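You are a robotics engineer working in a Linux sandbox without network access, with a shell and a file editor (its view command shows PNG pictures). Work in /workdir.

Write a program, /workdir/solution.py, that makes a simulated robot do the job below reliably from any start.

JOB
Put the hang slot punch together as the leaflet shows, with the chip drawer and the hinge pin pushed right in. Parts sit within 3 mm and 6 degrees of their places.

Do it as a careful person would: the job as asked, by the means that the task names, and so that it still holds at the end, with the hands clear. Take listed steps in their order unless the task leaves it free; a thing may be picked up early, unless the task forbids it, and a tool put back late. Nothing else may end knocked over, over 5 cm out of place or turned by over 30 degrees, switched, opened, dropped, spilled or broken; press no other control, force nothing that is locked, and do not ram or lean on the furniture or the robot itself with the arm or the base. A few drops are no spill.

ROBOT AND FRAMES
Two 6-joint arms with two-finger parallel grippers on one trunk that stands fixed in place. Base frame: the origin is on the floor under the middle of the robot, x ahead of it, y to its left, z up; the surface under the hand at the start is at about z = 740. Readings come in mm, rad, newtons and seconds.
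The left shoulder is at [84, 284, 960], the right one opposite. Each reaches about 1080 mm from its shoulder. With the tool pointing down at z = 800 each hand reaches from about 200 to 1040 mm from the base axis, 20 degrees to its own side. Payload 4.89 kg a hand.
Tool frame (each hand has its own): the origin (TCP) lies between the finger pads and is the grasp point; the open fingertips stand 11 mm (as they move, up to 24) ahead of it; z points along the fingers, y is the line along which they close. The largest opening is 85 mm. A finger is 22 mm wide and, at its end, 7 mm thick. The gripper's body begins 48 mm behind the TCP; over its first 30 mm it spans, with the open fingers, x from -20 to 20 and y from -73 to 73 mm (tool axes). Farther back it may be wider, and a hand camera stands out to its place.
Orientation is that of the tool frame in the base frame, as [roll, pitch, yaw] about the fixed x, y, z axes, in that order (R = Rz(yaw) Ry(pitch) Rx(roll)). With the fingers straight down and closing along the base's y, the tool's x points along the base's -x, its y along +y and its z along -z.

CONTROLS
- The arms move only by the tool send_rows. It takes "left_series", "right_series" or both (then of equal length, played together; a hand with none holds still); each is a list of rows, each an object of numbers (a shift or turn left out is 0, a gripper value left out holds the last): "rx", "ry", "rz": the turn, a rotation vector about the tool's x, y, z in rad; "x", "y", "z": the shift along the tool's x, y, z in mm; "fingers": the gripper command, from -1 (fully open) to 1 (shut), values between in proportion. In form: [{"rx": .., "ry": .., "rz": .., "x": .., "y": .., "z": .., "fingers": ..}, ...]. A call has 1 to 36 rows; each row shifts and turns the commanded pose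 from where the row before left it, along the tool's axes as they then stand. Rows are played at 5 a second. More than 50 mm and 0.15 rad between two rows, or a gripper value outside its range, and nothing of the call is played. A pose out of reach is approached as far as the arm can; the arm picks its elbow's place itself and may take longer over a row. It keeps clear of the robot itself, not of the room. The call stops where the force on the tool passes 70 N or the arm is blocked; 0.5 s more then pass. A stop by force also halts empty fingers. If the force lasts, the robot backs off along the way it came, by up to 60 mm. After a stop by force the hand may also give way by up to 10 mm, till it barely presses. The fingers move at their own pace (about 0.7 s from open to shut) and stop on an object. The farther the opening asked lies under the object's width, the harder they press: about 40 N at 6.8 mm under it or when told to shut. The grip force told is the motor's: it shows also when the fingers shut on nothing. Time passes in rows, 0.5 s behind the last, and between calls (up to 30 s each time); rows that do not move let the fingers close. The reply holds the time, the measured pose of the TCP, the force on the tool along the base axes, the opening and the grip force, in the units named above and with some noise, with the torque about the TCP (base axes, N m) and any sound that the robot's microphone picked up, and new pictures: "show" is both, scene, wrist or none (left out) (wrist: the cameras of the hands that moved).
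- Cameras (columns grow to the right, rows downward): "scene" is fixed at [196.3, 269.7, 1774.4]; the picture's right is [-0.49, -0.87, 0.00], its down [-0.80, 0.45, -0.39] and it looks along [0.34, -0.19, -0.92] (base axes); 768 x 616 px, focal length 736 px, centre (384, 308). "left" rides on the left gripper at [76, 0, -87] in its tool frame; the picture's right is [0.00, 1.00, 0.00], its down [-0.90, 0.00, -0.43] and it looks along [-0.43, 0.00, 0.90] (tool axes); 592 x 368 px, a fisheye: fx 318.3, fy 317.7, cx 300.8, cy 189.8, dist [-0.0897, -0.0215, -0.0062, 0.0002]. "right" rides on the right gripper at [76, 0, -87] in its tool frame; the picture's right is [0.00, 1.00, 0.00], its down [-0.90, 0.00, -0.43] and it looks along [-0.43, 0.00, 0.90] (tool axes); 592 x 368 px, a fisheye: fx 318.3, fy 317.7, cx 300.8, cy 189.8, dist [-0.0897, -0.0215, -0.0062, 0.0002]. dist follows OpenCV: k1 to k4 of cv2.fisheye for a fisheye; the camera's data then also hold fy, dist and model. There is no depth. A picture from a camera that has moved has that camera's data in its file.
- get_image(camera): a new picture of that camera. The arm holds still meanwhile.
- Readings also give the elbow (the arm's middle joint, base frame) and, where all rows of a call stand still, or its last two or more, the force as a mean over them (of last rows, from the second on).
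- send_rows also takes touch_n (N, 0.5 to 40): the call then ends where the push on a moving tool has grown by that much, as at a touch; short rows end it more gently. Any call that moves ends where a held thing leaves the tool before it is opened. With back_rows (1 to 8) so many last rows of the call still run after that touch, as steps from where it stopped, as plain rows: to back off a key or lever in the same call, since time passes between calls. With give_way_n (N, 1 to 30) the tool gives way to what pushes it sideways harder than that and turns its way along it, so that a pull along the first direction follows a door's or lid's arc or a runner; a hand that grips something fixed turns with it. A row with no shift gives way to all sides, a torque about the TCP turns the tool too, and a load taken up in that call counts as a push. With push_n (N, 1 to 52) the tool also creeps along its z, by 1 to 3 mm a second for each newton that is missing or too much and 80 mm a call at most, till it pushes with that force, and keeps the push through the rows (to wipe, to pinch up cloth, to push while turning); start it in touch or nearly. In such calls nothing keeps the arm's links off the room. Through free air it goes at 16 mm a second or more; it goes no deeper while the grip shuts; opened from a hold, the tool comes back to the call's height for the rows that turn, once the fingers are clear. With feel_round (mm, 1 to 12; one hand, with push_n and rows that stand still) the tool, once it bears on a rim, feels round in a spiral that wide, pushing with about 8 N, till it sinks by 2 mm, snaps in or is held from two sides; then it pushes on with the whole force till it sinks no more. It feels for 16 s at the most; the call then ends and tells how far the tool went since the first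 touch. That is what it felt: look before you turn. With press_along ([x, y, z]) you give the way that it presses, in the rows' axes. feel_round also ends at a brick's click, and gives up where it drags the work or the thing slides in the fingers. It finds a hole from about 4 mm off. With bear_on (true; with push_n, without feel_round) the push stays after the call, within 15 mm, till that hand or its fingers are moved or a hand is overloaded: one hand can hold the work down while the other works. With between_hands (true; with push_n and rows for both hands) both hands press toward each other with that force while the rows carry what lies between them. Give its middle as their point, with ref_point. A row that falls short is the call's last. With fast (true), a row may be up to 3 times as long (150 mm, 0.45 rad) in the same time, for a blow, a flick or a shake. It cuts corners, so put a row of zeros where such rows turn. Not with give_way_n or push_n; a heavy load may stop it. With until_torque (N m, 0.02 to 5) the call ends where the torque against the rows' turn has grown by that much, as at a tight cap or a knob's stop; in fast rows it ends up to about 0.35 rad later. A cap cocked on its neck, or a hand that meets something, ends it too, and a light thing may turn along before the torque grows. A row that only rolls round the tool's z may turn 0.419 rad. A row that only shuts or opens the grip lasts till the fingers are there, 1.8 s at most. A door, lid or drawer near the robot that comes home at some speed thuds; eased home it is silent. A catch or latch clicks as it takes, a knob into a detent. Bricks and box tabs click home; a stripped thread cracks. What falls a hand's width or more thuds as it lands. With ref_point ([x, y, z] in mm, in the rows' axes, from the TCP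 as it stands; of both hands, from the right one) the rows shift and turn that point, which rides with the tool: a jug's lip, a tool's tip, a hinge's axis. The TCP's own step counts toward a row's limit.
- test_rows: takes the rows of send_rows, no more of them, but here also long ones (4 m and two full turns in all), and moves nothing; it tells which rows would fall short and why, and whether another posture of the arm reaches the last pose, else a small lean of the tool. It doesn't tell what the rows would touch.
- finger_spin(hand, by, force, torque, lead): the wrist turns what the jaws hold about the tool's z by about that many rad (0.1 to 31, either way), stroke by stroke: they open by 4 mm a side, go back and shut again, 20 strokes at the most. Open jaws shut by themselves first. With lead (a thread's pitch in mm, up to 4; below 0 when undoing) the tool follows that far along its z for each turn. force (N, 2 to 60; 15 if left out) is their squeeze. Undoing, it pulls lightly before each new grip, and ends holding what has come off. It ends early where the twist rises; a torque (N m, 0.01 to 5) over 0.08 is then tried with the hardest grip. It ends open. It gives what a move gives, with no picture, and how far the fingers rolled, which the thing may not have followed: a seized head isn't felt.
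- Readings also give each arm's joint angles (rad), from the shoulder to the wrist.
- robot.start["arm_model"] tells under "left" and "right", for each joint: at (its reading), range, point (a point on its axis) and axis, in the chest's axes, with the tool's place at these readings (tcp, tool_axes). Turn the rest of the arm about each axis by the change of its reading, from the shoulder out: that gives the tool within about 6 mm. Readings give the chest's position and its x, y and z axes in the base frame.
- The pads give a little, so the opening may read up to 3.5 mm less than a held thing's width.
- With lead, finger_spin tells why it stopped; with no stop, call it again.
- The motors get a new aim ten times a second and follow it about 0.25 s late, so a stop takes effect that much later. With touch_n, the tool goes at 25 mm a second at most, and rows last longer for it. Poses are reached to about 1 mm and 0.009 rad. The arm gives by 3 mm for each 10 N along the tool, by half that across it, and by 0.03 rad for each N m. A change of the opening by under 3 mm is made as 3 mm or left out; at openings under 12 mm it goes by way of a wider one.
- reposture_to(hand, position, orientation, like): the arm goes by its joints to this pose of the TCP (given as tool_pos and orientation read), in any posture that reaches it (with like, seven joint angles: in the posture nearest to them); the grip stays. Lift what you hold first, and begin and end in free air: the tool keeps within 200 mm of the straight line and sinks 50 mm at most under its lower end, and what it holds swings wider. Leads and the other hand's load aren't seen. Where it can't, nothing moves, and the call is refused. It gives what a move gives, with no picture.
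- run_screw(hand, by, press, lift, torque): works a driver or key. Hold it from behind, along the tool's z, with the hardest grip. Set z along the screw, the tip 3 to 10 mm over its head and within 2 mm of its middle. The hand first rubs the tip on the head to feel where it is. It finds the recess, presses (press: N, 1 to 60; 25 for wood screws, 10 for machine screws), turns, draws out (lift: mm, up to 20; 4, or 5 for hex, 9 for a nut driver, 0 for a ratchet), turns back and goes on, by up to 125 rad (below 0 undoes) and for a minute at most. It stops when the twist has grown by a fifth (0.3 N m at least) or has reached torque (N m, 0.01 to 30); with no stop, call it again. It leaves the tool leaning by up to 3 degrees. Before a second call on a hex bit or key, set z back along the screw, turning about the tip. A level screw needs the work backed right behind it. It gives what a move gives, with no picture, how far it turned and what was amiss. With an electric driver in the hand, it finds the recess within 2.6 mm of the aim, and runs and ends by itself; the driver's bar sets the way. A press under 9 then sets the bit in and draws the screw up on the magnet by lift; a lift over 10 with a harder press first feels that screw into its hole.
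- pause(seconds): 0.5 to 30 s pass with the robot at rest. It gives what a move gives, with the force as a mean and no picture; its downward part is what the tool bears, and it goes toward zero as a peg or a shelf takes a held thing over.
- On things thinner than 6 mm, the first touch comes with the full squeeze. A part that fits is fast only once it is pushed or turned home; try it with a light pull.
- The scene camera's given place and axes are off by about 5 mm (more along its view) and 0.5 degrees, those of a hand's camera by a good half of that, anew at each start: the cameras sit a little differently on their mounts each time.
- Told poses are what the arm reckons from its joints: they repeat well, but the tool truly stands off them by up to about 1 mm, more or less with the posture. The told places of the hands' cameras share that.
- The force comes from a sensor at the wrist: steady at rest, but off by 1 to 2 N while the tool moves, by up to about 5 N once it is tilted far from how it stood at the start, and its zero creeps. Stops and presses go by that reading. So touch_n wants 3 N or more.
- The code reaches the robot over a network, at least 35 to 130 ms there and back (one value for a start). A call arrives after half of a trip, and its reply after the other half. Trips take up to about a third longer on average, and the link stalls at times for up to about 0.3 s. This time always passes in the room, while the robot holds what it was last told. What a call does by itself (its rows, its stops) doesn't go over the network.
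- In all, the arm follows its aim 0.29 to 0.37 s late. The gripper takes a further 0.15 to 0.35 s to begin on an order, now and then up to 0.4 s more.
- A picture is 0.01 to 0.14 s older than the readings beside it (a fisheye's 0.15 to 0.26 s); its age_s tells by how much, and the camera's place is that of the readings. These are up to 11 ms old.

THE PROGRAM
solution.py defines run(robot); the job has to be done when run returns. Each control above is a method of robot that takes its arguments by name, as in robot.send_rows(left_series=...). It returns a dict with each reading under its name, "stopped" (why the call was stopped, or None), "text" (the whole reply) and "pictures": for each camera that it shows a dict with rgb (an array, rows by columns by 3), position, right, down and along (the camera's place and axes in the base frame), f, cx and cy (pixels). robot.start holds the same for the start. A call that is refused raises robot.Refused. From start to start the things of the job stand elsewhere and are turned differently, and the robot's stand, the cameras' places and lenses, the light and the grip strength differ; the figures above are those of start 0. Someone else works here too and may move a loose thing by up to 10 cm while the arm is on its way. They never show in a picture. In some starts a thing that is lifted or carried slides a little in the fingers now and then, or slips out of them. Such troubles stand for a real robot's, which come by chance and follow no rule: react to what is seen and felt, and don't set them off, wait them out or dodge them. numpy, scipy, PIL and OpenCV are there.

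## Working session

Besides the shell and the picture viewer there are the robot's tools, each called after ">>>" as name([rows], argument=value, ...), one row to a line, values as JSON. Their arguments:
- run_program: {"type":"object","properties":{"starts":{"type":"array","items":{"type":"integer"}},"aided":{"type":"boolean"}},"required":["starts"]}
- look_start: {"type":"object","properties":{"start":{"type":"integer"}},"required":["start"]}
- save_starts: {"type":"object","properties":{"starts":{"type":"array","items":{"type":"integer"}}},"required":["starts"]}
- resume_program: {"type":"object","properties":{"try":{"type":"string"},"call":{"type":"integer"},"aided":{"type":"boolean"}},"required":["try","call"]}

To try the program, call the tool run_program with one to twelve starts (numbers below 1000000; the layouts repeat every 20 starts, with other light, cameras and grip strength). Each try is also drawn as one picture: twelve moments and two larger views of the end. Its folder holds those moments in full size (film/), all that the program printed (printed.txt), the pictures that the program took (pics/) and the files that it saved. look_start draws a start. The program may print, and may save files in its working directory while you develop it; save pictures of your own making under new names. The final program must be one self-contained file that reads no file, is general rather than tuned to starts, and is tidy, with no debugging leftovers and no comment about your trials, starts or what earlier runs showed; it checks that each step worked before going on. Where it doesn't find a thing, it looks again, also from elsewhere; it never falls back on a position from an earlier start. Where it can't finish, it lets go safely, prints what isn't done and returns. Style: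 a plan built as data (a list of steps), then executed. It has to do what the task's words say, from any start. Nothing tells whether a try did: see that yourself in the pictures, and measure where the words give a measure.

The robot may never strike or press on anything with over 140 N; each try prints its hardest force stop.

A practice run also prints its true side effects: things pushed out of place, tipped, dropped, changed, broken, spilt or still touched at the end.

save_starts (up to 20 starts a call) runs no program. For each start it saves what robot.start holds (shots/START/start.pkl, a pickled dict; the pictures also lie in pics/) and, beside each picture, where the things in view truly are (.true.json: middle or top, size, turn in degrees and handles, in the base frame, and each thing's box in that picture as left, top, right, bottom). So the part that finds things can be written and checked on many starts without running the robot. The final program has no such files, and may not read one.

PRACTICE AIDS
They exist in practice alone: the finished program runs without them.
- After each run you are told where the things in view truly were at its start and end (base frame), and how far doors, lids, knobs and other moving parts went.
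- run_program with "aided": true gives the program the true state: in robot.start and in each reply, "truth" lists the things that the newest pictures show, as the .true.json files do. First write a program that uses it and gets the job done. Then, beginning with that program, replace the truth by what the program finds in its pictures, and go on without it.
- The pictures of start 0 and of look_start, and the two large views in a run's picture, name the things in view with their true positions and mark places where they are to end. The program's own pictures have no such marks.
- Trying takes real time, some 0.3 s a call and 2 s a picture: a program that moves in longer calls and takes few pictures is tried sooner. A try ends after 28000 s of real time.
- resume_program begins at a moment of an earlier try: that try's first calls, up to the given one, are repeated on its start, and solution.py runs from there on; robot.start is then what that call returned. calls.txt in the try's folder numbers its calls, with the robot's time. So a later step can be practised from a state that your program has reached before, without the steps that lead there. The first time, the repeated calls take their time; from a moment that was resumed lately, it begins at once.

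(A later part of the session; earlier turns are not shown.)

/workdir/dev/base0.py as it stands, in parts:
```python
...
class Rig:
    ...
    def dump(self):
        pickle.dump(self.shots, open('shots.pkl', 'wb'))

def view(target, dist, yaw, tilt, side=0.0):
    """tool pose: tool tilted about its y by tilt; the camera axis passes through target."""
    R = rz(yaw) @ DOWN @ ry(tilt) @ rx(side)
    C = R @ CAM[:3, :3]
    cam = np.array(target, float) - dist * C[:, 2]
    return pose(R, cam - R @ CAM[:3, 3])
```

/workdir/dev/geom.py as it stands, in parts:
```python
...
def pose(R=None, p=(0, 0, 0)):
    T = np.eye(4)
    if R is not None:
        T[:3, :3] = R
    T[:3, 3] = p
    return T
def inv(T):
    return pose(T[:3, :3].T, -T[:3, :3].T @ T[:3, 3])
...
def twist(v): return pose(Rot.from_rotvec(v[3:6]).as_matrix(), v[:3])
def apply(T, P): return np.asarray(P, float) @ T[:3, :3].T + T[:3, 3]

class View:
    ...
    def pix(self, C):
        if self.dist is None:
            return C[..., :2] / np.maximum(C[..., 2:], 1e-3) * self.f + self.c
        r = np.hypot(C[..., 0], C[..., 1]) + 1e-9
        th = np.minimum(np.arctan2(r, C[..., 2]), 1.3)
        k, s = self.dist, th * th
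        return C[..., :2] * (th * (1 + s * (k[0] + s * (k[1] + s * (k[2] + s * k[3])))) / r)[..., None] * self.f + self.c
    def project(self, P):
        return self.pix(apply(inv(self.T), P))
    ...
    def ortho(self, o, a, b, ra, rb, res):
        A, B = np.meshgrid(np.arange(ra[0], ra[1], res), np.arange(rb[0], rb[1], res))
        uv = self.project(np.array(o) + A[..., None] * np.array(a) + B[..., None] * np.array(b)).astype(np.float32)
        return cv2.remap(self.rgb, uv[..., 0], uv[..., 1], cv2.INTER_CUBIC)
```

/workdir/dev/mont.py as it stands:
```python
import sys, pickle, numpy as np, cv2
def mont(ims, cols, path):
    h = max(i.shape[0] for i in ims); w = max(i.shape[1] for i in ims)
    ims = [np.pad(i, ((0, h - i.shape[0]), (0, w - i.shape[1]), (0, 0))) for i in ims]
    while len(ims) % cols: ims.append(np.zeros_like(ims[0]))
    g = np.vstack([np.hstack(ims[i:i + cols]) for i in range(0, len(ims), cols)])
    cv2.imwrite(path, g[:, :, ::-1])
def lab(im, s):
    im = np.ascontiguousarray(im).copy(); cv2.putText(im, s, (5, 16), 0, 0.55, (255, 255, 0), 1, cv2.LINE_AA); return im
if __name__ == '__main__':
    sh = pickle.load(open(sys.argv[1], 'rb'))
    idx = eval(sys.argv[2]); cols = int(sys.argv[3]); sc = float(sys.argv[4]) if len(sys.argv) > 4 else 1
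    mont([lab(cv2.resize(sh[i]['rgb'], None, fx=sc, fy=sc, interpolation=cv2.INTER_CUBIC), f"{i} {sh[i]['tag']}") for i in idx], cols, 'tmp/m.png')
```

View /workdir/tmp/m.png

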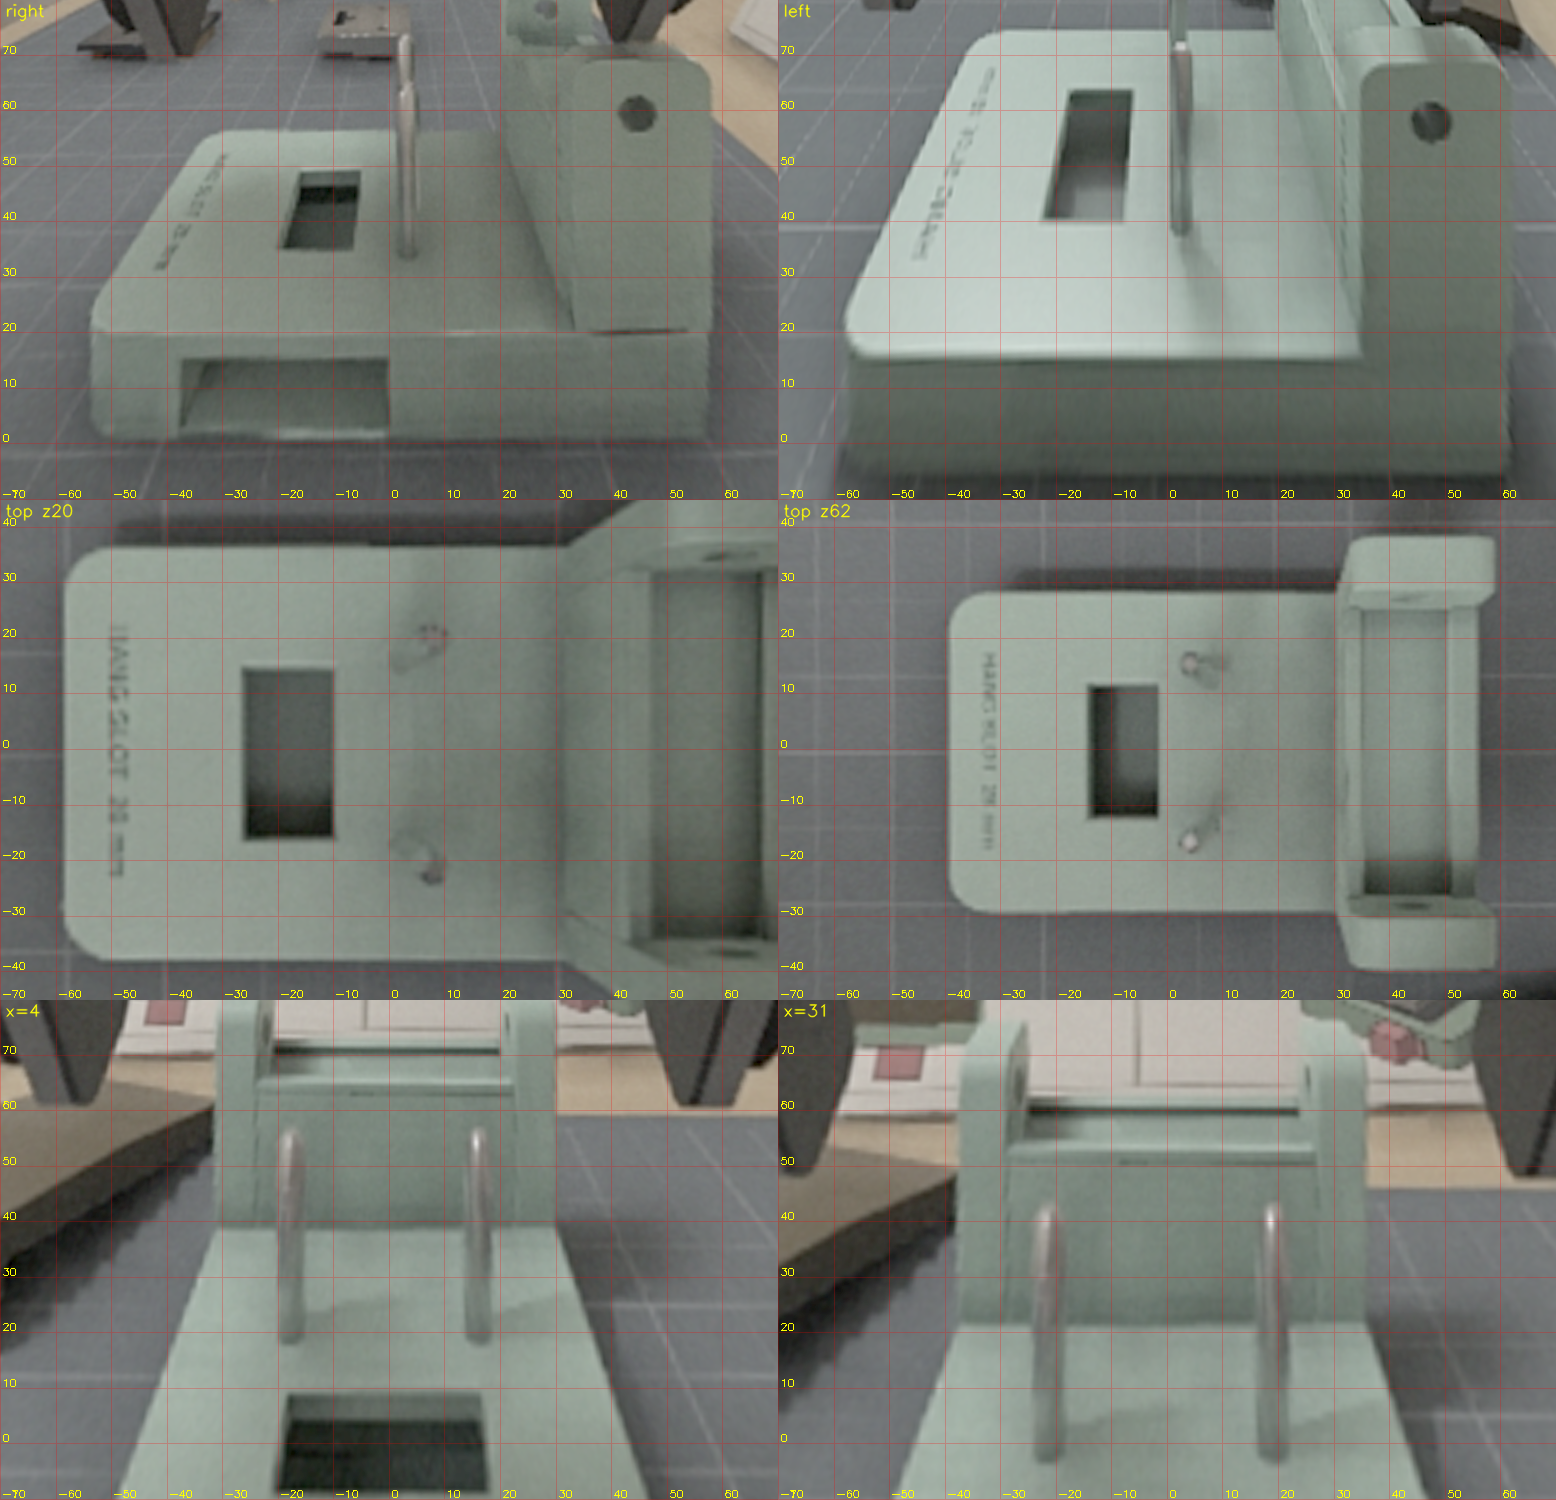

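```bash
cd /workdir; cat > dev/fit0.py <<'EOF'
from geom import *
from scipy.spatial import ConvexHull
X, Y, Z = np.eye(3)

class Shape:
    def __init__(self, counts=None):
        self.P, self.D, self.r, self.solids, self.tag = [], [], [], [], []
        self.counts = counts; self.used = []
        self.cur = 0
    def line(self, a, b, r0=0.0, r1=None, gap=2.0):
        a, b = np.array(a, float), np.array(b, float)
        L = np.linalg.norm(b - a)
        n = max(1, round(L / gap)) if self.counts is None else self.counts[len(self.used)]
        self.used.append(n)
        for s in (np.arange(n) + 0.5) / n:
            r = r0 + s * ((r0 if r1 is None else r1) - r0)
            for side in ((1, -1) if r else (0,)):
                self.P.append(a + s * (b - a)); self.D.append((b - a) / L); self.r.append(side * r); self.tag.append(self.cur)
    def path(self, pts, closed=True, **kw):
        for a, b in list(zip(pts, list(pts[1:]) + [pts[0]]))[:None if closed else -1]:
            self.line(a, b, **kw)
    def ring(self, c, u, v, r, a0=0, a1=360, n=14):
        for a in np.radians(a0 + (a1 - a0) * (np.arange(n) + 0.5) / n):
            self.P.append(np.array(c) + r * (math.cos(a) * u + math.sin(a) * v)); self.D.append(math.cos(a) * v - math.sin(a) * u); self.r.append(0); self.tag.append(self.cur)
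    def solid(self, pts):
        self.solids.append(np.array(pts, float))
    def block(self, lo, hi):
        self.solid([[x, y, z] for x in (lo[0], hi[0]) for y in (lo[1], hi[1]) for z in (lo[2], hi[2])])
    def prism(self, pts, along):
        pts = np.array(pts, float)
        self.path(pts); self.path(pts + along)
        for p in pts: self.line(p, p + along)
    def box(self, lo, hi):
        self.prism([[lo[0], lo[1], lo[2]], [hi[0], lo[1], lo[2]], [hi[0], hi[1], lo[2]], [lo[0], hi[1], lo[2]]], (hi[2] - lo[2]) * Z)
        self.block(lo, hi)
    def drum(self, a, b, u, v, r):
        self.solid([np.array(c) + r * (math.cos(t) * u + math.sin(t) * v) for c in (a, b) for t in np.arange(10) * math.pi / 5])
    def done(self):
        self.P, self.D, self.r, self.tag = np.array(self.P), np.array(self.D), np.array(self.r), np.array(self.tag)
        self._pl = None
        return self
    @property
    def planes(self):
        if self._pl is None:
            self._pl = [np.unique(np.round(ConvexHull(s).equations, 5), axis=0) for s in self.solids]
        return self._pl
    def seen_from(self, eye):
        side = np.cross(self.D, self.P - eye)
        return self.P + side * (self.r / (np.linalg.norm(side, axis=1) + 1e-9))[:, None]
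    def hides(self, P, eye, grow=-0.25):
        out = np.zeros(len(P), bool)
        for E in self.planes:
            a = P @ E[:, :3].T + E[:, 3] - grow
            b = (eye - P) @ E[:, :3].T
            t = -a / np.where(np.abs(b) < 1e-9, 1e-9, b)
            out |= np.maximum(np.where(b < 0, t, 0).max(1), 0) < np.minimum(np.where(b >= 0, t, 1).min(1), 1)
        return out

def fingers(width):
    s = Shape(); s.line([0, 0, 0], [1, 0, 0])
    for k in (-1, 1):
        s.solid([[x, k * (width / 2 + y), z] for x in (-12, 12) for y, z in ((-1, 13), (8, 13), (-1, -30), (16, -30))])
        s.solid([[x, k * (width / 2 + y), z] for x in (-20, 20) for y in (-3, 28) for z in (-22, -70)])
    return s.done()

def measure(view, shape, T, reach, blockers=(), floor=3.0):
    if not hasattr(view, 'soft'):
        view.soft = cv2.GaussianBlur(np.sqrt(view.rgb.astype(np.float32) / 255) * 255, (0, 0), 0.6)
        view.valid = cv2.erode((cv2.medianBlur(view.rgb.max(2), 5) > 7).astype(np.uint8), np.ones((7, 7), np.uint8))
    eye = apply(inv(T), view.T[:3, 3])
    P = shape.seen_from(eye)
    ok = ~shape.hides(P, eye)
    W = apply(T, P)
    for s, S in blockers:
        ok &= ~s.hides(apply(inv(S), W), apply(inv(S), view.T[:3, 3]), 0.0)
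    p = view.project(W)
    t = view.project(apply(T, P + 0.1 * shape.D)) - p
    ln = np.linalg.norm(t, axis=1)
    scale = view.f[0] / np.linalg.norm(P - eye, axis=1)
    h, w = view.rgb.shape[:2]
    ok &= (p > 4).all(1) & (p < (w - 5, h - 5)).all(1) & (ln > 0.1 * scale * 0.25)
    idx = np.flatnonzero(ok)
    p, t = p[idx], t[idx] / ln[idx, None]
    if not len(idx):
        return idx, p, p, np.zeros(0), np.zeros(0), p
    n = np.stack([-t[:, 1], t[:, 0]], 1)
    s = np.arange(-reach - 1.5, reach + 1.51, 0.5)
    prof = 0
    for o in (-1, 0, 1):
        q = (p[:, None] + s[None, :, None] * n[:, None] + o * t[:, None]).astype(np.float32)
        prof = prof + cv2.remap(view.soft, q[..., 0], q[..., 1], cv2.INTER_CUBIC) / 3
    g = np.linalg.norm(prof[:, 4:] - prof[:, :-4], axis=2) / 2
    s = s[2:-2]
    peak = (g[:, 1:-1] >= g[:, :-2]) & (g[:, 1:-1] > g[:, 2:]) & (g[:, 1:-1] > floor)
    score = np.where(peak, np.sqrt(g[:, 1:-1]) * np.exp(-0.5 * (s[1:-1] / (0.6 * reach)) ** 2), 0)
    k = score.argmax(1) + 1
    i = np.arange(len(k))
    a, b, c = g[i, k - 1], g[i, k], g[i, k + 1]
    off = s[k] + 0.25 * (a - c) / np.minimum(a - 2 * b + c, -1e-6)
    wt = np.where(score.max(1) > 0, np.minimum(b / 12, 1), 0)
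    off = np.where(wt > 0, off, 0)
    return idx, n, p, (n * p).sum(1) + off, wt, p + off[:, None] * n
EOF
cat > dev/shapes0.py <<'EOF'
from fit0 import *
def rrect(s, c, u, v, hu, hv, r, corners=(0,1,2,3), sides=(0,1,2,3)):
    c=np.array(c,float)
    for k,(a,b) in enumerate(((1,1),(-1,1),(-1,-1),(1,-1))):
        if k in corners: s.ring(c+a*(hu-r)*u+b*(hv-r)*v,u,v,r,90*k,90*k+90,5)
    if 0 in sides: s.line(c+hu*u-(hv-r)*v,c+hu*u+(hv-r)*v)
    if 1 in sides: s.line(c+hv*v-(hu-r)*u,c+hv*v+(hu-r)*u)
    if 2 in sides: s.line(c-hu*u-(hv-r)*v,c-hu*u+(hv-r)*v)
    if 3 in sides: s.line(c-hv*v-(hu-r)*u,c-hv*v+(hu-r)*u)

BODY=dict(hl=59,hw=38,h=20,rc=8,wx0=-28,wx1=-11,wy=16,tx0=-40,tx1=-1,tz0=2,tz1=16,px=3,py=17,pr=2.5,pz=56,ptz=50,ptr=1.5,
          cx0=33,cx1=59,cy0=28.5,cy1=38,cz=70,cr=5,bx=46,bz=60,br=3.5,l1x=37,l1z=53,l2x=55,l2z=53,fz=48)
def body(d,counts=None):
    s=Shape(counts); g=type('D',(),d)
    rrect(s,[0,0,g.h],X,Y,g.hl,g.hw,g.rc,corners=(1,2),sides=(2,))
    for k in (-1,1):
        s.line([-g.hl+g.rc,k*g.hw,g.h],[g.cx0,k*g.hw,g.h])
    s.cur=1
    rrect(s,[0,0,0],X,Y,g.hl,g.hw,g.rc,corners=(1,2),sides=(2,1,3))
    s.cur=0
    s.solid([[x,k*y,z] for z in (0,g.h) for k in (-1,1) for x,y in ((-g.hl,g.hw-g.rc),(-g.hl+.3*g.rc,g.hw-.3*g.rc),(-g.hl+g.rc,g.hw),(g.hl,g.hw))])
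    s.path([[g.wx0,-g.wy,g.h],[g.wx1,-g.wy,g.h],[g.wx1,g.wy,g.h],[g.wx0,g.wy,g.h]])
    s.path([[g.tx0,-g.hw,g.tz0],[g.tx1,-g.hw,g.tz0],[g.tx1,-g.hw,g.tz1],[g.tx0,-g.hw,g.tz1]])
    s.line([g.cx0,-g.cy1,g.h],[g.cx0,g.cy1,g.h])
    for k in (-1,1):
        s.line([g.px,k*g.py,g.h],[g.px,k*g.py,g.ptz],g.pr)
        s.line([g.px,k*g.py,g.ptz],[g.px,k*g.py,g.pz],g.pr,g.ptr,gap=1)
        s.ring([g.px,k*g.py,g.pz],X,Y,g.ptr,n=6)
        for y,z0 in ((g.cy0,g.l1z),(g.cy1,g.h)):
            s.line([g.cx0,k*y,z0],[g.cx0,k*y,g.cz-g.cr]); s.line([g.cx1,k*y,z0],[g.cx1,k*y,g.cz-g.cr])
            s.line([g.cx0+g.cr,k*y,g.cz],[g.cx1-g.cr,k*y,g.cz])
            s.ring([g.cx0+g.cr,k*y,g.cz-g.cr],X,Z,g.cr,90,180,4); s.ring([g.cx1-g.cr,k*y,g.cz-g.cr],X,Z,g.cr,0,90,4)
            s.ring([g.bx,k*y,g.bz],X,Z,g.br)
        s.solid([[x,k*y,z] for y in (g.cy0,g.cy1) for x,z in ((g.cx0,g.h),(g.cx0,g.cz-g.cr),(g.cx0+.3*g.cr,g.cz-.3*g.cr),(g.cx0+g.cr,g.cz),(g.cx1-g.cr,g.cz),(g.cx1-.3*g.cr,g.cz-.3*g.cr),(g.cx1,g.cz-g.cr),(g.cx1,g.h))])
    for x,z in ((g.cx0,g.l1z),(g.l1x,g.l1z),(g.l2x,g.l2z),(g.cx1,g.l2z),(g.l1x,g.fz),(g.l2x,g.fz)):
        s.line([x,-g.cy0,z],[x,g.cy0,z])
    s.block([g.cx0,-g.cy0,g.h],[g.cx1,g.cy0,g.fz]); s.block([g.cx0,-g.cy0,g.h],[g.l1x,g.cy0,g.l1z]); s.block([g.l2x,-g.cy0,g.h],[g.cx1,g.cy0,g.l2z])
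    return s.done()

def slot(s,x,z,hl,r,x2,r2):
    s.line([x-r,-hl+r,z],[x-r,hl-r,z])
    for k in (-1,1):
        s.ring([x,k*(hl-r),z],X,k*Y,r,0,180,6); s.line([x+r,k*6,z],[x+r,k*(hl-r),z])
    s.ring([x2,0,z],X,Y,r2,-70,70,6)
# plates: origin under the middle of the two holes
DIE=dict(x0=-41,x1=13,hw=28.5,h=4,py=17,hr=2.8,sx=-23,shl=14.5,sr=3.2,sx2=-20,sr2=5.5)
GUIDE=dict(x0=-32.5,x1=13.5,hw=28.5,h=10,py=17,hr=2.8,sx=-23,shl=14.5,sr=3.2,sx2=-20,sr2=5.5,nx=-14,nz=2)
def plate(d,counts=None):
    s=Shape(counts); g=type('D',(),d)
    if 'nx' in d:
        s.prism([[g.x0,-g.hw,g.nz],[g.nx,-g.hw,g.nz],[g.nx,-g.hw,0],[g.x1,-g.hw,0],[g.x1,-g.hw,g.h],[g.x0,-g.hw,g.h]],2*g.hw*Y)
        s.block([g.x0,-g.hw,g.nz],[g.x1,g.hw,g.h]); s.block([g.nx,-g.hw,0],[g.x1,g.hw,g.h])
    else:
        s.box([g.x0,-g.hw,0],[g.x1,g.hw,g.h])
    for k in (-1,1): s.ring([0,k*g.py,g.h],X,Y,g.hr)
    slot(s,g.sx,g.h,g.shl,g.sr,g.sx2,g.sr2)
    return s.done()
HEAD=dict(x0=-33,x1=15,hw=28.5,h=8,py=17,hr=2.8,bx=0,br=7,bh=4,sx=-23,shl=14,sr=2.8,pl=24,pl2=24)
def head(d,counts=None):
    s=Shape(counts); g=type('D',(),d)
    s.box([g.x0,-g.hw,0],[g.x1,g.hw,g.h])
    for k in (-1,1): s.ring([0,k*g.py,g.h],X,Y,g.hr)
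    s.ring([g.bx,0,g.h],X,Y,g.br,n=20); s.ring([g.bx,0,g.h+g.bh],X,Y,g.br,n=20); s.drum([g.bx,0,g.h],[g.bx,0,g.h+g.bh],X,Y,g.br)
    for k,l in ((-1,g.pl),(1,g.pl2)):
        s.line([g.sx,k*(g.shl-g.sr),0],[g.sx,k*(g.shl-g.sr),-l],g.sr)
        s.ring([g.sx,k*(g.shl-g.sr),-l],X,k*Y,g.sr,0,180,6)
    s.line([g.sx-g.sr,-g.shl+g.sr,-g.pl],[g.sx-g.sr,g.shl-g.sr,-g.pl2])
    s.solid([[g.sx+g.sr*math.cos(a),k*(g.shl-g.sr+g.sr*math.sin(a)),z] for k,l in ((-1,g.pl),(1,g.pl2)) for z in (0,-l) for a in np.arange(5)*math.pi/4])
    return s.done()
# drawer: origin under the middle of the nose, y into the body
DRAWER=dict(l=67,hw=18.5,h=13,t=2.5,ky0=-68,ky1=-83,kw=11,kz0=0,kz1=17)
def drawer(d,counts=None):
    s=Shape(counts); g=type('D',(),d)
    s.box([-g.hw,-g.l,0],[g.hw,0,g.h])
    s.path([[-g.hw+g.t,-g.l+g.t,g.h],[g.hw-g.t,-g.l+g.t,g.h],[g.hw-g.t,-g.t,g.h],[-g.hw+g.t,-g.t,g.h]])
    s.box([-g.kw,g.ky1,g.kz0],[g.kw,g.ky0,g.kz1])
    return s.done()
# pin: origin in the knob's inner face, y to the tip
PIN=dict(l=77,r=3,tl=8,tr=2,kl=14,kr=7)
def pin(d,counts=None):
    s=Shape(counts); g=type('D',(),d)
    s.line([0,0,0],[0,g.l-g.tl,0],g.r); s.line([0,g.l-g.tl,0],[0,g.l,0],g.r,g.tr,gap=1); s.ring([0,g.l,0],X,Z,g.tr,n=8)
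    s.line([0,-g.kl,0],[0,0,0],g.kr,gap=1); s.ring([0,0,0],X,Z,g.kr,n=24); s.ring([0,-g.kl,0],X,Z,g.kr,n=24)
    s.drum([0,-g.kl,0],[0,0,0],X,Z,g.kr); s.drum([0,0,0],[0,g.l-g.tl,0],X,Z,g.r); s.drum([0,0,0],[0,g.l,0],X,Z,g.tr)
    return s.done()
# lever: origin in the middle of the bore, plate toward -x
LEVER=dict(x0=-100,x1=8,hw=28,z0=-8,z1=17,zu=8,kx=-8,br=3.5,rr=3,z1f=17,zuf=8)
def lever(d,counts=None):
    s=Shape(counts); g=type('D',(),d)
    for k in (-1,1):
        y=k*g.hw
        s.path([[g.x1-g.rr,y,g.z1],[g.x0,y,g.z1f],[g.x0,y,g.zuf],[g.kx,y,g.zu],[g.kx,y,g.z0],[g.x1,y,g.z0],[g.x1,y,g.z1-g.rr]],closed=False)
        s.ring([g.x1-g.rr,y,g.z1-g.rr],X,Z,g.rr,0,90,3)
        s.ring([0,y,0],X,Z,g.br)
    for x,z in ((g.x0,g.z1f),(g.x0,g.zuf),(g.kx,g.z0),(g.x1,g.z0)): s.line([x,-g.hw,z],[x,g.hw,z])
    s.line([g.x1-g.rr,-g.hw,g.z1-g.rr],[g.x1-g.rr,g.hw,g.z1-g.rr],g.rr)
    s.solid([[x,k*g.hw,z] for k in (-1,1) for x,z in ((g.x0,g.z1f),(g.x0,g.zuf),(g.x1,g.zu),(g.x1,g.z1-g.rr),(g.x1-.3*g.rr,g.z1-.3*g.rr),(g.x1-g.rr,g.z1))])
    s.block([g.kx,-g.hw,g.z0],[g.x1,g.hw,g.zu+1])
    return s.done()
EOF
cat > dev/bundle.py <<'EOF'
import sys, pickle; sys.path.insert(0,'dev')
from shapes0 import *
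from mont import *
CAM = pose(np.array([[0, 1, 0], [-0.9023, 0, -0.4311], [-0.4311, 0, 0.9023]]).T, [76, 0, -87])
def bundle(items, shots, fix, reaches, free_fix=True, dimsig=2.0, vs=(0.5,0.0015), verbose=True):
    """items: list of dict(fn, dims, T, views, free=[names])"""
    vids = sorted({i for it in items for i in it['views']})
    views = {i: View(shots[i]) for i in vids}
    cams = sorted({shots[i]['cam'] for i in vids})
    names = []; x = []; sig = []
    def add(key, vals, sg):
        sl = slice(len(x), len(x)+len(vals)); x.extend(vals); sig.extend(sg); return sl
    S = {}
    for c in cams: S[c] = add(c, list(fix[c]), [3,3,3,.006,.006,.006] if free_fix else [1e-3]*3+[1e-6]*3)
    for i in vids: S[i] = add(i, [0]*6, [vs[0]]*3+[vs[1]]*3)
    for j,it in enumerate(items):
        S['T',j] = add(j, [0]*6, it.get('sig',[20,20,20,.3,.3,.3]))
        it.setdefault('free', list(it['dims']))
        S['D',j] = add(j, [it['dims'][k] for k in it['free']], [dimsig]*len(it['free']))
        it['counts'] = it['fn'](it['dims']).used
    x = np.array(x,float); x0 = x.copy(); sig=np.array(sig)
    if free_fix:
        for c in cams: x0[S[c]] = 0
    def camT(x,i): return views[i].told @ twist(x[S[shots[i]['cam']]]) @ twist(x[S[i]])
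    def obj(x,j):
        it=items[j]; d=dict(it['dims']); d.update(zip(it['free'],x[S['D',j]])); return d, it['T']@twist(x[S['T',j]])
    for reach in reaches:
        H = np.diag(1/sig**2); gvec = (x-x0)/sig**2; stats=[]
        for j,it in enumerate(items):
            d,T = obj(x,j); sh = it['fn'](d,it['counts'])
            pert=[]
            for k in it['free']:
                dd=dict(d); dd[k]+=0.01; pert.append(it['fn'](dd,it['counts']))
            it['meas']={}
            for i in it['views']:
                v=views[i]; v.T=camT(x,i)
                w=shots[i].get('width',85)
                idx,n,p,tg,wt,found = measure(v,sh,T,reach,[(fingers(w), v.T@inv(CAM))])
                if not len(idx): continue
                wt=wt*np.where(sh.tag[idx]==1,0.1,1)
                def res(C,T,s):
                    return (v.pix(apply(inv(C)@T, s.seen_from(apply(inv(T),C[:3,3]))[idx]))*n).sum(1)-tg
                r=res(v.T,T,sh); J=np.zeros((len(r),len(x)))
                for key in (shots[i]['cam'],i,('T',j)):
                    for k in range(S[key].start,S[key].stop):
                        e=1e-4; y=x.copy(); y[k]+=e
                        J[:,k]=(res(camT(y,i),obj(y,j)[1],sh)-r)/e
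                for k,s2 in zip(range(S['D',j].start,S['D',j].stop),pert): J[:,k]=(res(v.T,T,s2)-r)/0.01
                c=max(0.5,reach/3); ww=wt/(1+(r/c)**2)**2/0.7**2
                H+=J.T@(J*ww[:,None]); gvec+=J.T@(ww*r)
                it['meas'][i]=(p,found,wt,r); stats.append(np.median(np.abs(r[wt>0])))
        x-=np.linalg.solve(H,gvec)
    sd=np.sqrt(np.diag(np.linalg.inv(H)))
    if verbose:
        print('med res',np.round(stats,2))
        for c in cams: print(c,np.round(x[S[c]][:3],2),np.round(np.degrees(x[S[c]][3:]),2),'sd',np.round(sd[S[c]][:3],2))
    for c in cams: fix[c]=x[S[c]].copy()
    for j,it in enumerate(items):
        it['dims'],it['T']=obj(x,j)
        if verbose:
            print(it['fn'].__name__,np.round(it['T'][:3,3],2),np.round(Rot.from_matrix(it['T'][:3,:3]).as_euler('xyz',True),2))
            print('   ',', '.join(f"{k}={it['dims'][k]:.2f}({s:.2f})" for k,s in zip(it['free'],sd[S['D',j]])))
    return {i:x[S[i]] for i in vids}
def draw(it, shots, i, sc=3, size=None, gam=0.6):
    p,found,wt,r=it['meas'][i]
    lo=np.maximum(p.min(0)-8,0).astype(int); hi=(p.max(0)+8).astype(int)
    im=shots[i]['rgb'][lo[1]:hi[1],lo[0]:hi[0]]
    if size: sc=min(size[0]/im.shape[1],size[1]/im.shape[0])
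    im=(255*(cv2.resize(im,None,fx=sc,fy=sc,interpolation=cv2.INTER_CUBIC)/255.)**gam).astype(np.uint8)
    for q,w,e in zip(p,wt,r):
        c=(0,0,255) if w==0 else ((0,255,0) if abs(e)<0.7 else (255,0,0))
        cv2.circle(im,tuple(int(round(a*8)) for a in (q-lo+0.5)*sc-0.5),8,c,-1,cv2.LINE_AA,3)
    return lab(im,str(i))
EOF
cat > dev/m1.py <<'EOF'
from bundle import *
sh = pickle.load(open('runs/002_start0/shots.pkl','rb'))
fix={'left':np.zeros(6),'right':np.zeros(6)}
b=dict(fn=body,dims=dict(BODY),T=pose(None,[574,84,746]),views=[0,1,2,3,4,5,6,15],free=[],sig=[.3,.3,.1,1e-4,1e-4,.003])
bundle([b],sh,fix,[10,8,6,5,4,4])
b['free']=[k for k in BODY if k not in ()]
dv=bundle([b],sh,fix,[5,4,4,3,3,3,2,2,2])
for i,v in dv.items(): print(i,np.round(v[:3],2),np.round(np.degrees(v[3:]),2))
mont([draw(b,sh,i,size=(760,560)) for i in [1,2,3,4,6,15]],2,'tmp/m.png')
pickle.dump((fix,b['dims']),open('tmp/m1.pkl','wb'))
EOF
time python3 dev/m1.py
```

```text
med res [0.38 0.47 0.44 0.45 0.58 0.63 0.55 0.23]
left [0.87 0.27 3.29] [ 0.01 -0.45  0.11] sd [0.6  0.55 0.53]
right [ 1.   -0.06 -3.93] [ 0.03 -0.    0.13] sd [0.3  0.25 0.22]
body [573.58  84.28 746.01] [ 0.   -0.   -0.17]
    
med res [0.23 0.15 0.2  0.21 0.29 0.27 0.2  0.21]
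left [ 0.19 -0.24  1.9 ] [ 0.09 -0.33  0.16] sd [0.64 0.58 1.21]
right [ 1.41 -0.75 -5.  ] [-0.04 -0.01  0.08] sd [0.31 0.3  1.19]
body [573.55  84.6  746.02] [ 0.   -0.   -0.12]
    hl=59.89(0.51), hw=38.38(0.23), h=19.21(0.19), rc=9.42(0.21), wx0=-26.58(0.39), wx1=-9.58(0.36), wy=15.85(0.11), tx0=-39.92(0.44), tx1=-1.25(0.37), tz0=0.73(0.21), tz1=15.00(0.19), px=2.63(0.35), py=17.15(0.11), pr=2.48(0.04), pz=56.78(0.36), ptz=50.00(2.00), ptr=1.13(0.06), cx0=33.13(0.39), cx1=59.11(0.48), cy0=29.12(0.18), cy1=38.25(0.23), cz=69.82(0.42), cr=5.02(0.21), bx=45.12(0.43), bz=59.95(0.37), br=3.40(0.06), l1x=36.18(0.40), l1z=52.47(0.33), l2x=53.72(0.46), l2z=52.35(0.33), fz=49.99(0.32)
0 [-0.05 -0.01  0.43] [-0.   -0.03 -0.05]
1 [ 0.   -0.02  0.19] [-0.    0.01  0.02]
2 [-0.05  0.3  -0.  ] [ 0.02 -0.04  0.02]
3 [ 0.31 -0.44 -0.12] [-0.08 -0.01  0.1 ]
4 [-0.03  0.29 -0.41] [-0.02  0.02  0.01]
5 [-0.18 -0.09 -0.01] [ 0.03  0.01 -0.05]
6 [ 0.04 -0.04 -0.22] [ 0.05  0.04 -0.05]
15 [ 0.01 -0.01  0.05] [ 0.01 -0.02  0.01]
real	0m6.998s
user	0m8.094s
sys	0m0.293s
```

View /workdir/tmp/m.png

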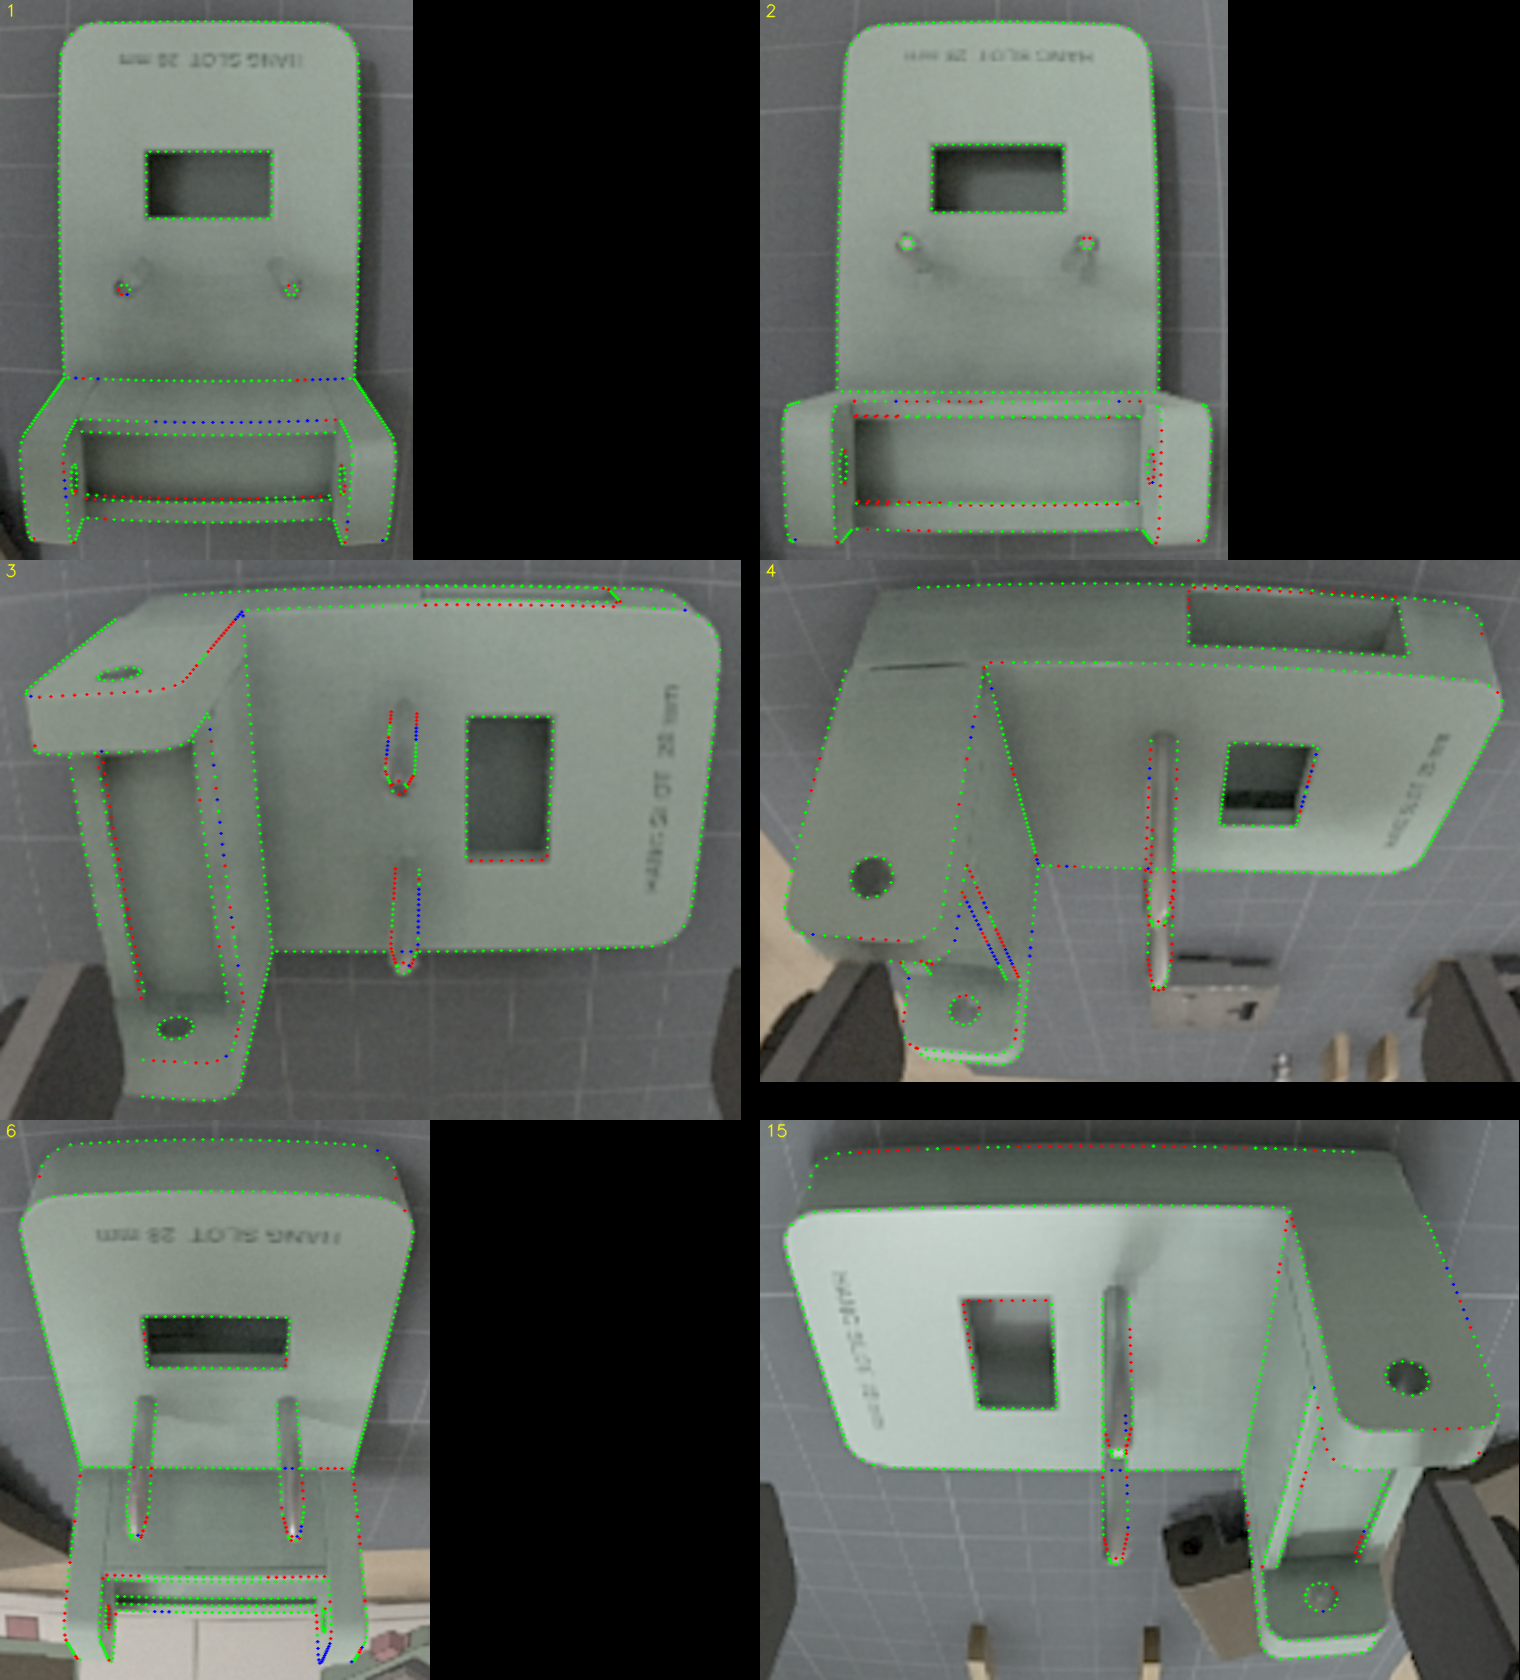

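```bash
cd /workdir; python3 - <<'EOF'
import re
s=open('dev/fit0.py').read()
s=s.replace("""    g = np.linalg.norm(prof[:, 4:] - prof[:, :-4], axis=2) / 2
""","""    g = np.linalg.norm(prof[:, 4:] - prof[:, :-4], axis=2) / 2
    if getattr(shape, 'ridge', False):
        m = prof.mean(2); g = (m[:, 2:-2] - np.maximum(m[:, 4:], m[:, :-4]) * 0.0 - (m[:, 4:] + m[:, :-4]) / 2) * 4
        bad = (prof.max(1) - prof.min(1)).max(1) > 30
        g[bad] = 0
""")
open('dev/fit0.py','w').write(s)
open('dev/shapes0.py','a').write('''
GRID=dict(px=20.0,py=20.5)
def grid(d,counts=None):
    s=Shape(counts); s.ridge=True
    for i in range(-8,9): s.line([i*d['px'],-385,0],[i*d['px'],385,0],gap=7)
    for j in range(-19,20): s.line([-155,j*d['py'],0],[155,j*d['py'],0],gap=7)
    return s.done()
''')
EOF
cat > dev/m2.py <<'EOF'
from bundle import *
sh = pickle.load(open('runs/002_start0/shots.pkl','rb'))
fix,bd=pickle.load(open('tmp/m1.pkl','rb'))
from orth import ruler
for i,o in ((1,[532,84,746]),(19,[532,254,746]),(10,[432,-216,746]),(22,[532,384,746])):
    v=View(sh[i],twist(fix[sh[i]['cam']]))
    im=v.ortho(o,X,Y,(-120,120),(-120,120),0.25).astype(np.float32).mean(2)
    im=np.clip(im-cv2.medianBlur(im.astype(np.uint8),15),-5,8)
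    from scipy.signal import find_peaks
    for ax in (0,1):
        pr=cv2.GaussianBlur(np.median(im,ax)[:,None] +im.mean(ax)[:,None],(0,0),2)[:,0]
        pk=find_peaks(pr,distance=50,height=1.0)[0]
        print(i,'xy'[ax],np.round(pk*0.25-120+o[ax]-(532,84)[ax],1))
EOF
python3 dev/m2.py
```

```text
1 x [-102.   -82.2  -61.2  -41.5  -21.5   -1.5   18.5   38.5   58.5   78.5
   92.   109.5]
1 y [-100.5  -80.   -60.2  -40.2  -19.     0.2   21.    41.    61.    81.2
  101.   117.5]
19 x [-82.  -61.5 -41.2 -21.   -1.   19.8  39.8  60.2  80.2 101.  118.8]
19 y [ 57.5  78.   97.8 118.2 139.  158.8 179.2 199.2 219.8 239.8 260.2 281. ]
10 x [-202.5 -182.  -161.5 -141.2 -120.8 -100.8  -80.5  -60.2  -39.8  -20.2]
10 y [-400.8 -380.  -360.5 -340.  -319.2 -299.8 -279.  -259.2 -238.8 -218.5
 -198.2]
22 x [-114.2 -101.5  -81.5  -61.   -40.8  -20.5   -0.2   20.2   40.8   61.
   81. ]
22 y [184.2 197.2 217.8 237.5 258.  278.8 298.5 319.2 339.  359.8 380.2]
```

```bash
cd /workdir; sed -i 's/GRID=dict(px=20.0,py=20.5)/GRID=dict(px=20.0,py=20.0)/' dev/shapes0.py
cat > dev/m2.py <<'EOF'
from bundle import *
sh = pickle.load(open('runs/002_start0/shots.pkl','rb'))
fix,bd=pickle.load(open('tmp/m1.pkl','rb'))
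fix['right'][2]+=1.5; fix['left'][2]+=1.5
for k in bd: bd[k]*=0.992
b=dict(fn=body,dims=bd,T=pose(None,[573.8,84.3,746]),views=[0,1,2,3,4,5,6,15],sig=[1,1,1,.003,.003,.003])
g=dict(fn=grid,dims=dict(GRID),T=pose(None,[531.7,84.3,746]),views=[0,1,2,3,5,6,7,8,9,10,11,12,13,15,16,17,18,19,20,21,22,23,24],free=[],sig=[1,1,1,.003,.003,.003])
bundle([b,g],sh,fix,[5,4,4,3,3])
dv=bundle([b,g],sh,fix,[3,3,2,2,2])
for i,v in dv.items(): print(i,np.round(v[:3],2),np.round(np.degrees(v[3:]),2))
pickle.dump((fix,b['dims'],dv),open('tmp/m2.pkl','wb'))
EOF
time python3 dev/m2.py
```

```text
med res [0.26 0.18 0.24 0.24 0.33 0.3  0.23 0.28 0.2  0.18 0.2  0.24 0.25 0.28
 0.26 0.25 0.26 0.33 0.19 0.26 0.3  0.2  0.3  0.26 0.27 0.27 0.35 0.29
 0.24 0.34 0.26]
left [1.33 0.13 3.89] [ 0.08 -0.36  0.09] sd [0.2  0.26 0.26]
right [ 1.39 -0.73 -3.6 ] [-0.12 -0.08  0.01] sd [0.19 0.23 0.26]
body [573.96  84.51 746.67] [ 0.02 -0.11 -0.04]
    hl=59.29(0.52), hw=38.02(0.02), h=19.06(0.16), rc=9.36(0.19), wx0=-26.30(0.52), wx1=-9.41(0.52), wy=15.74(0.05), tx0=-39.57(0.53), tx1=-1.21(0.53), tz0=0.47(0.19), tz1=14.83(0.17), px=2.72(0.52), py=16.96(0.04), pr=2.45(0.03), pz=56.29(0.18), ptz=49.60(2.00), ptr=1.06(0.05), cx0=32.89(0.52), cx1=58.65(0.52), cy0=28.83(0.03), cy1=37.88(0.03), cz=69.13(0.16), cr=5.10(0.19), bx=44.81(0.52), bz=59.34(0.17), br=3.38(0.05), l1x=35.96(0.52), l1z=51.95(0.17), l2x=53.32(0.52), l2z=51.89(0.17), fz=49.57(0.18)
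grid [531.4   84.36 746.14] [-0.01 -0.04 -0.06]
    
med res [0.25 0.15 0.23 0.22 0.3  0.29 0.22 0.26 0.2  0.18 0.2  0.22 0.22 0.26
 0.24 0.24 0.24 0.31 0.17 0.26 0.28 0.18 0.28 0.24 0.25 0.27 0.31 0.26
 0.23 0.31 0.22]
left [1.34 0.16 3.87] [ 0.08 -0.37  0.08] sd [0.2  0.26 0.26]
right [ 1.41 -0.68 -3.64] [-0.12 -0.08  0.01] sd [0.19 0.23 0.26]
body [573.98  84.51 746.74] [ 0.02 -0.13 -0.03]
    hl=59.27(0.52), hw=38.01(0.02), h=19.04(0.17), rc=9.33(0.20), wx0=-26.29(0.52), wx1=-9.41(0.52), wy=15.72(0.05), tx0=-39.56(0.53), tx1=-1.24(0.53), tz0=0.63(0.21), tz1=14.81(0.18), px=2.77(0.52), py=16.97(0.04), pr=2.50(0.03), pz=56.28(0.19), ptz=49.60(2.00), ptr=1.08(0.05), cx0=32.90(0.52), cx1=58.68(0.52), cy0=28.83(0.03), cy1=37.89(0.03), cz=69.07(0.18), cr=5.12(0.21), bx=44.77(0.52), bz=59.32(0.19), br=3.36(0.05), l1x=35.97(0.52), l1z=51.97(0.18), l2x=53.31(0.52), l2z=51.88(0.18), fz=49.50(0.19)
grid [531.42  84.36 746.18] [-0.02 -0.03 -0.06]
    
0 [0.11 0.32 0.51] [ 0.01 -0.03  0.03]
1 [ 0.11  0.46 -0.02] [0.04 0.01 0.04]
2 [-0.1   0.26 -0.02] [0.04 0.03 0.03]
3 [ 0.03 -0.59 -0.27] [-0.05  0.01  0.01]
4 [-0.23  0.32 -0.44] [-0.01  0.02 -0.02]
5 [-0.24 -0.04 -0.05] [-0.02 -0.02 -0.04]
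6 [ 0.28 -0.03  0.13] [-0.02 -0.02 -0.01]
7 [0.15 0.19 0.18] [0.01 0.02 0.03]
8 [-0.07 -0.39 -0.3 ] [-0.02  0.01 -0.05]
9 [ 0.19 -0.01  0.28] [-0.03 -0.04 -0.01]
10 [-0.06 -0.07  0.24] [0.02 0.02 0.  ]
11 [ 0.23 -0.27 -0.44] [ 0.04 -0.01 -0.03]
12 [ 0.1  -0.09  0.2 ] [-0.03 -0.    0.01]
13 [-0.46 -0.08 -0.1 ] [ 0.01 -0.    0.01]
15 [-0.67  0.07 -0.17] [-0.02  0.02 -0.03]
16 [ 0.33 -0.26 -0.16] [ 0.03 -0.01  0.05]
17 [0.29 0.04 0.04] [-0.01 -0.03 -0.01]
18 [-0.45  0.01 -0.12] [-0.02  0.03 -0.03]
19 [ 0.32 -0.32 -0.08] [ 0.05 -0.03  0.04]
20 [0.19 0.21 0.1 ] [-0.04 -0.    0.01]
21 [-0.45  0.13  0.02] [ 0.    0.   -0.02]
22 [ 0.47 -0.18  0.14] [ 0.05 -0.04  0.03]
23 [0.16 0.24 0.27] [-0.01 -0.01 -0.01]
24 [-0.15  0.06  0.07] [-0.03  0.03 -0.03]/workdir/dev/fit0.py:99: RuntimeWarning: invalid value encountered in sqrt
  score = np.where(peak, np.sqrt(g[:, 1:-1]) * np.exp(-0.5 * (s[1:-1] / (0.6 * reach)) ** 2), 0)

real	0m17.310s
user	0m25.810s
sys	0m0.307s
```

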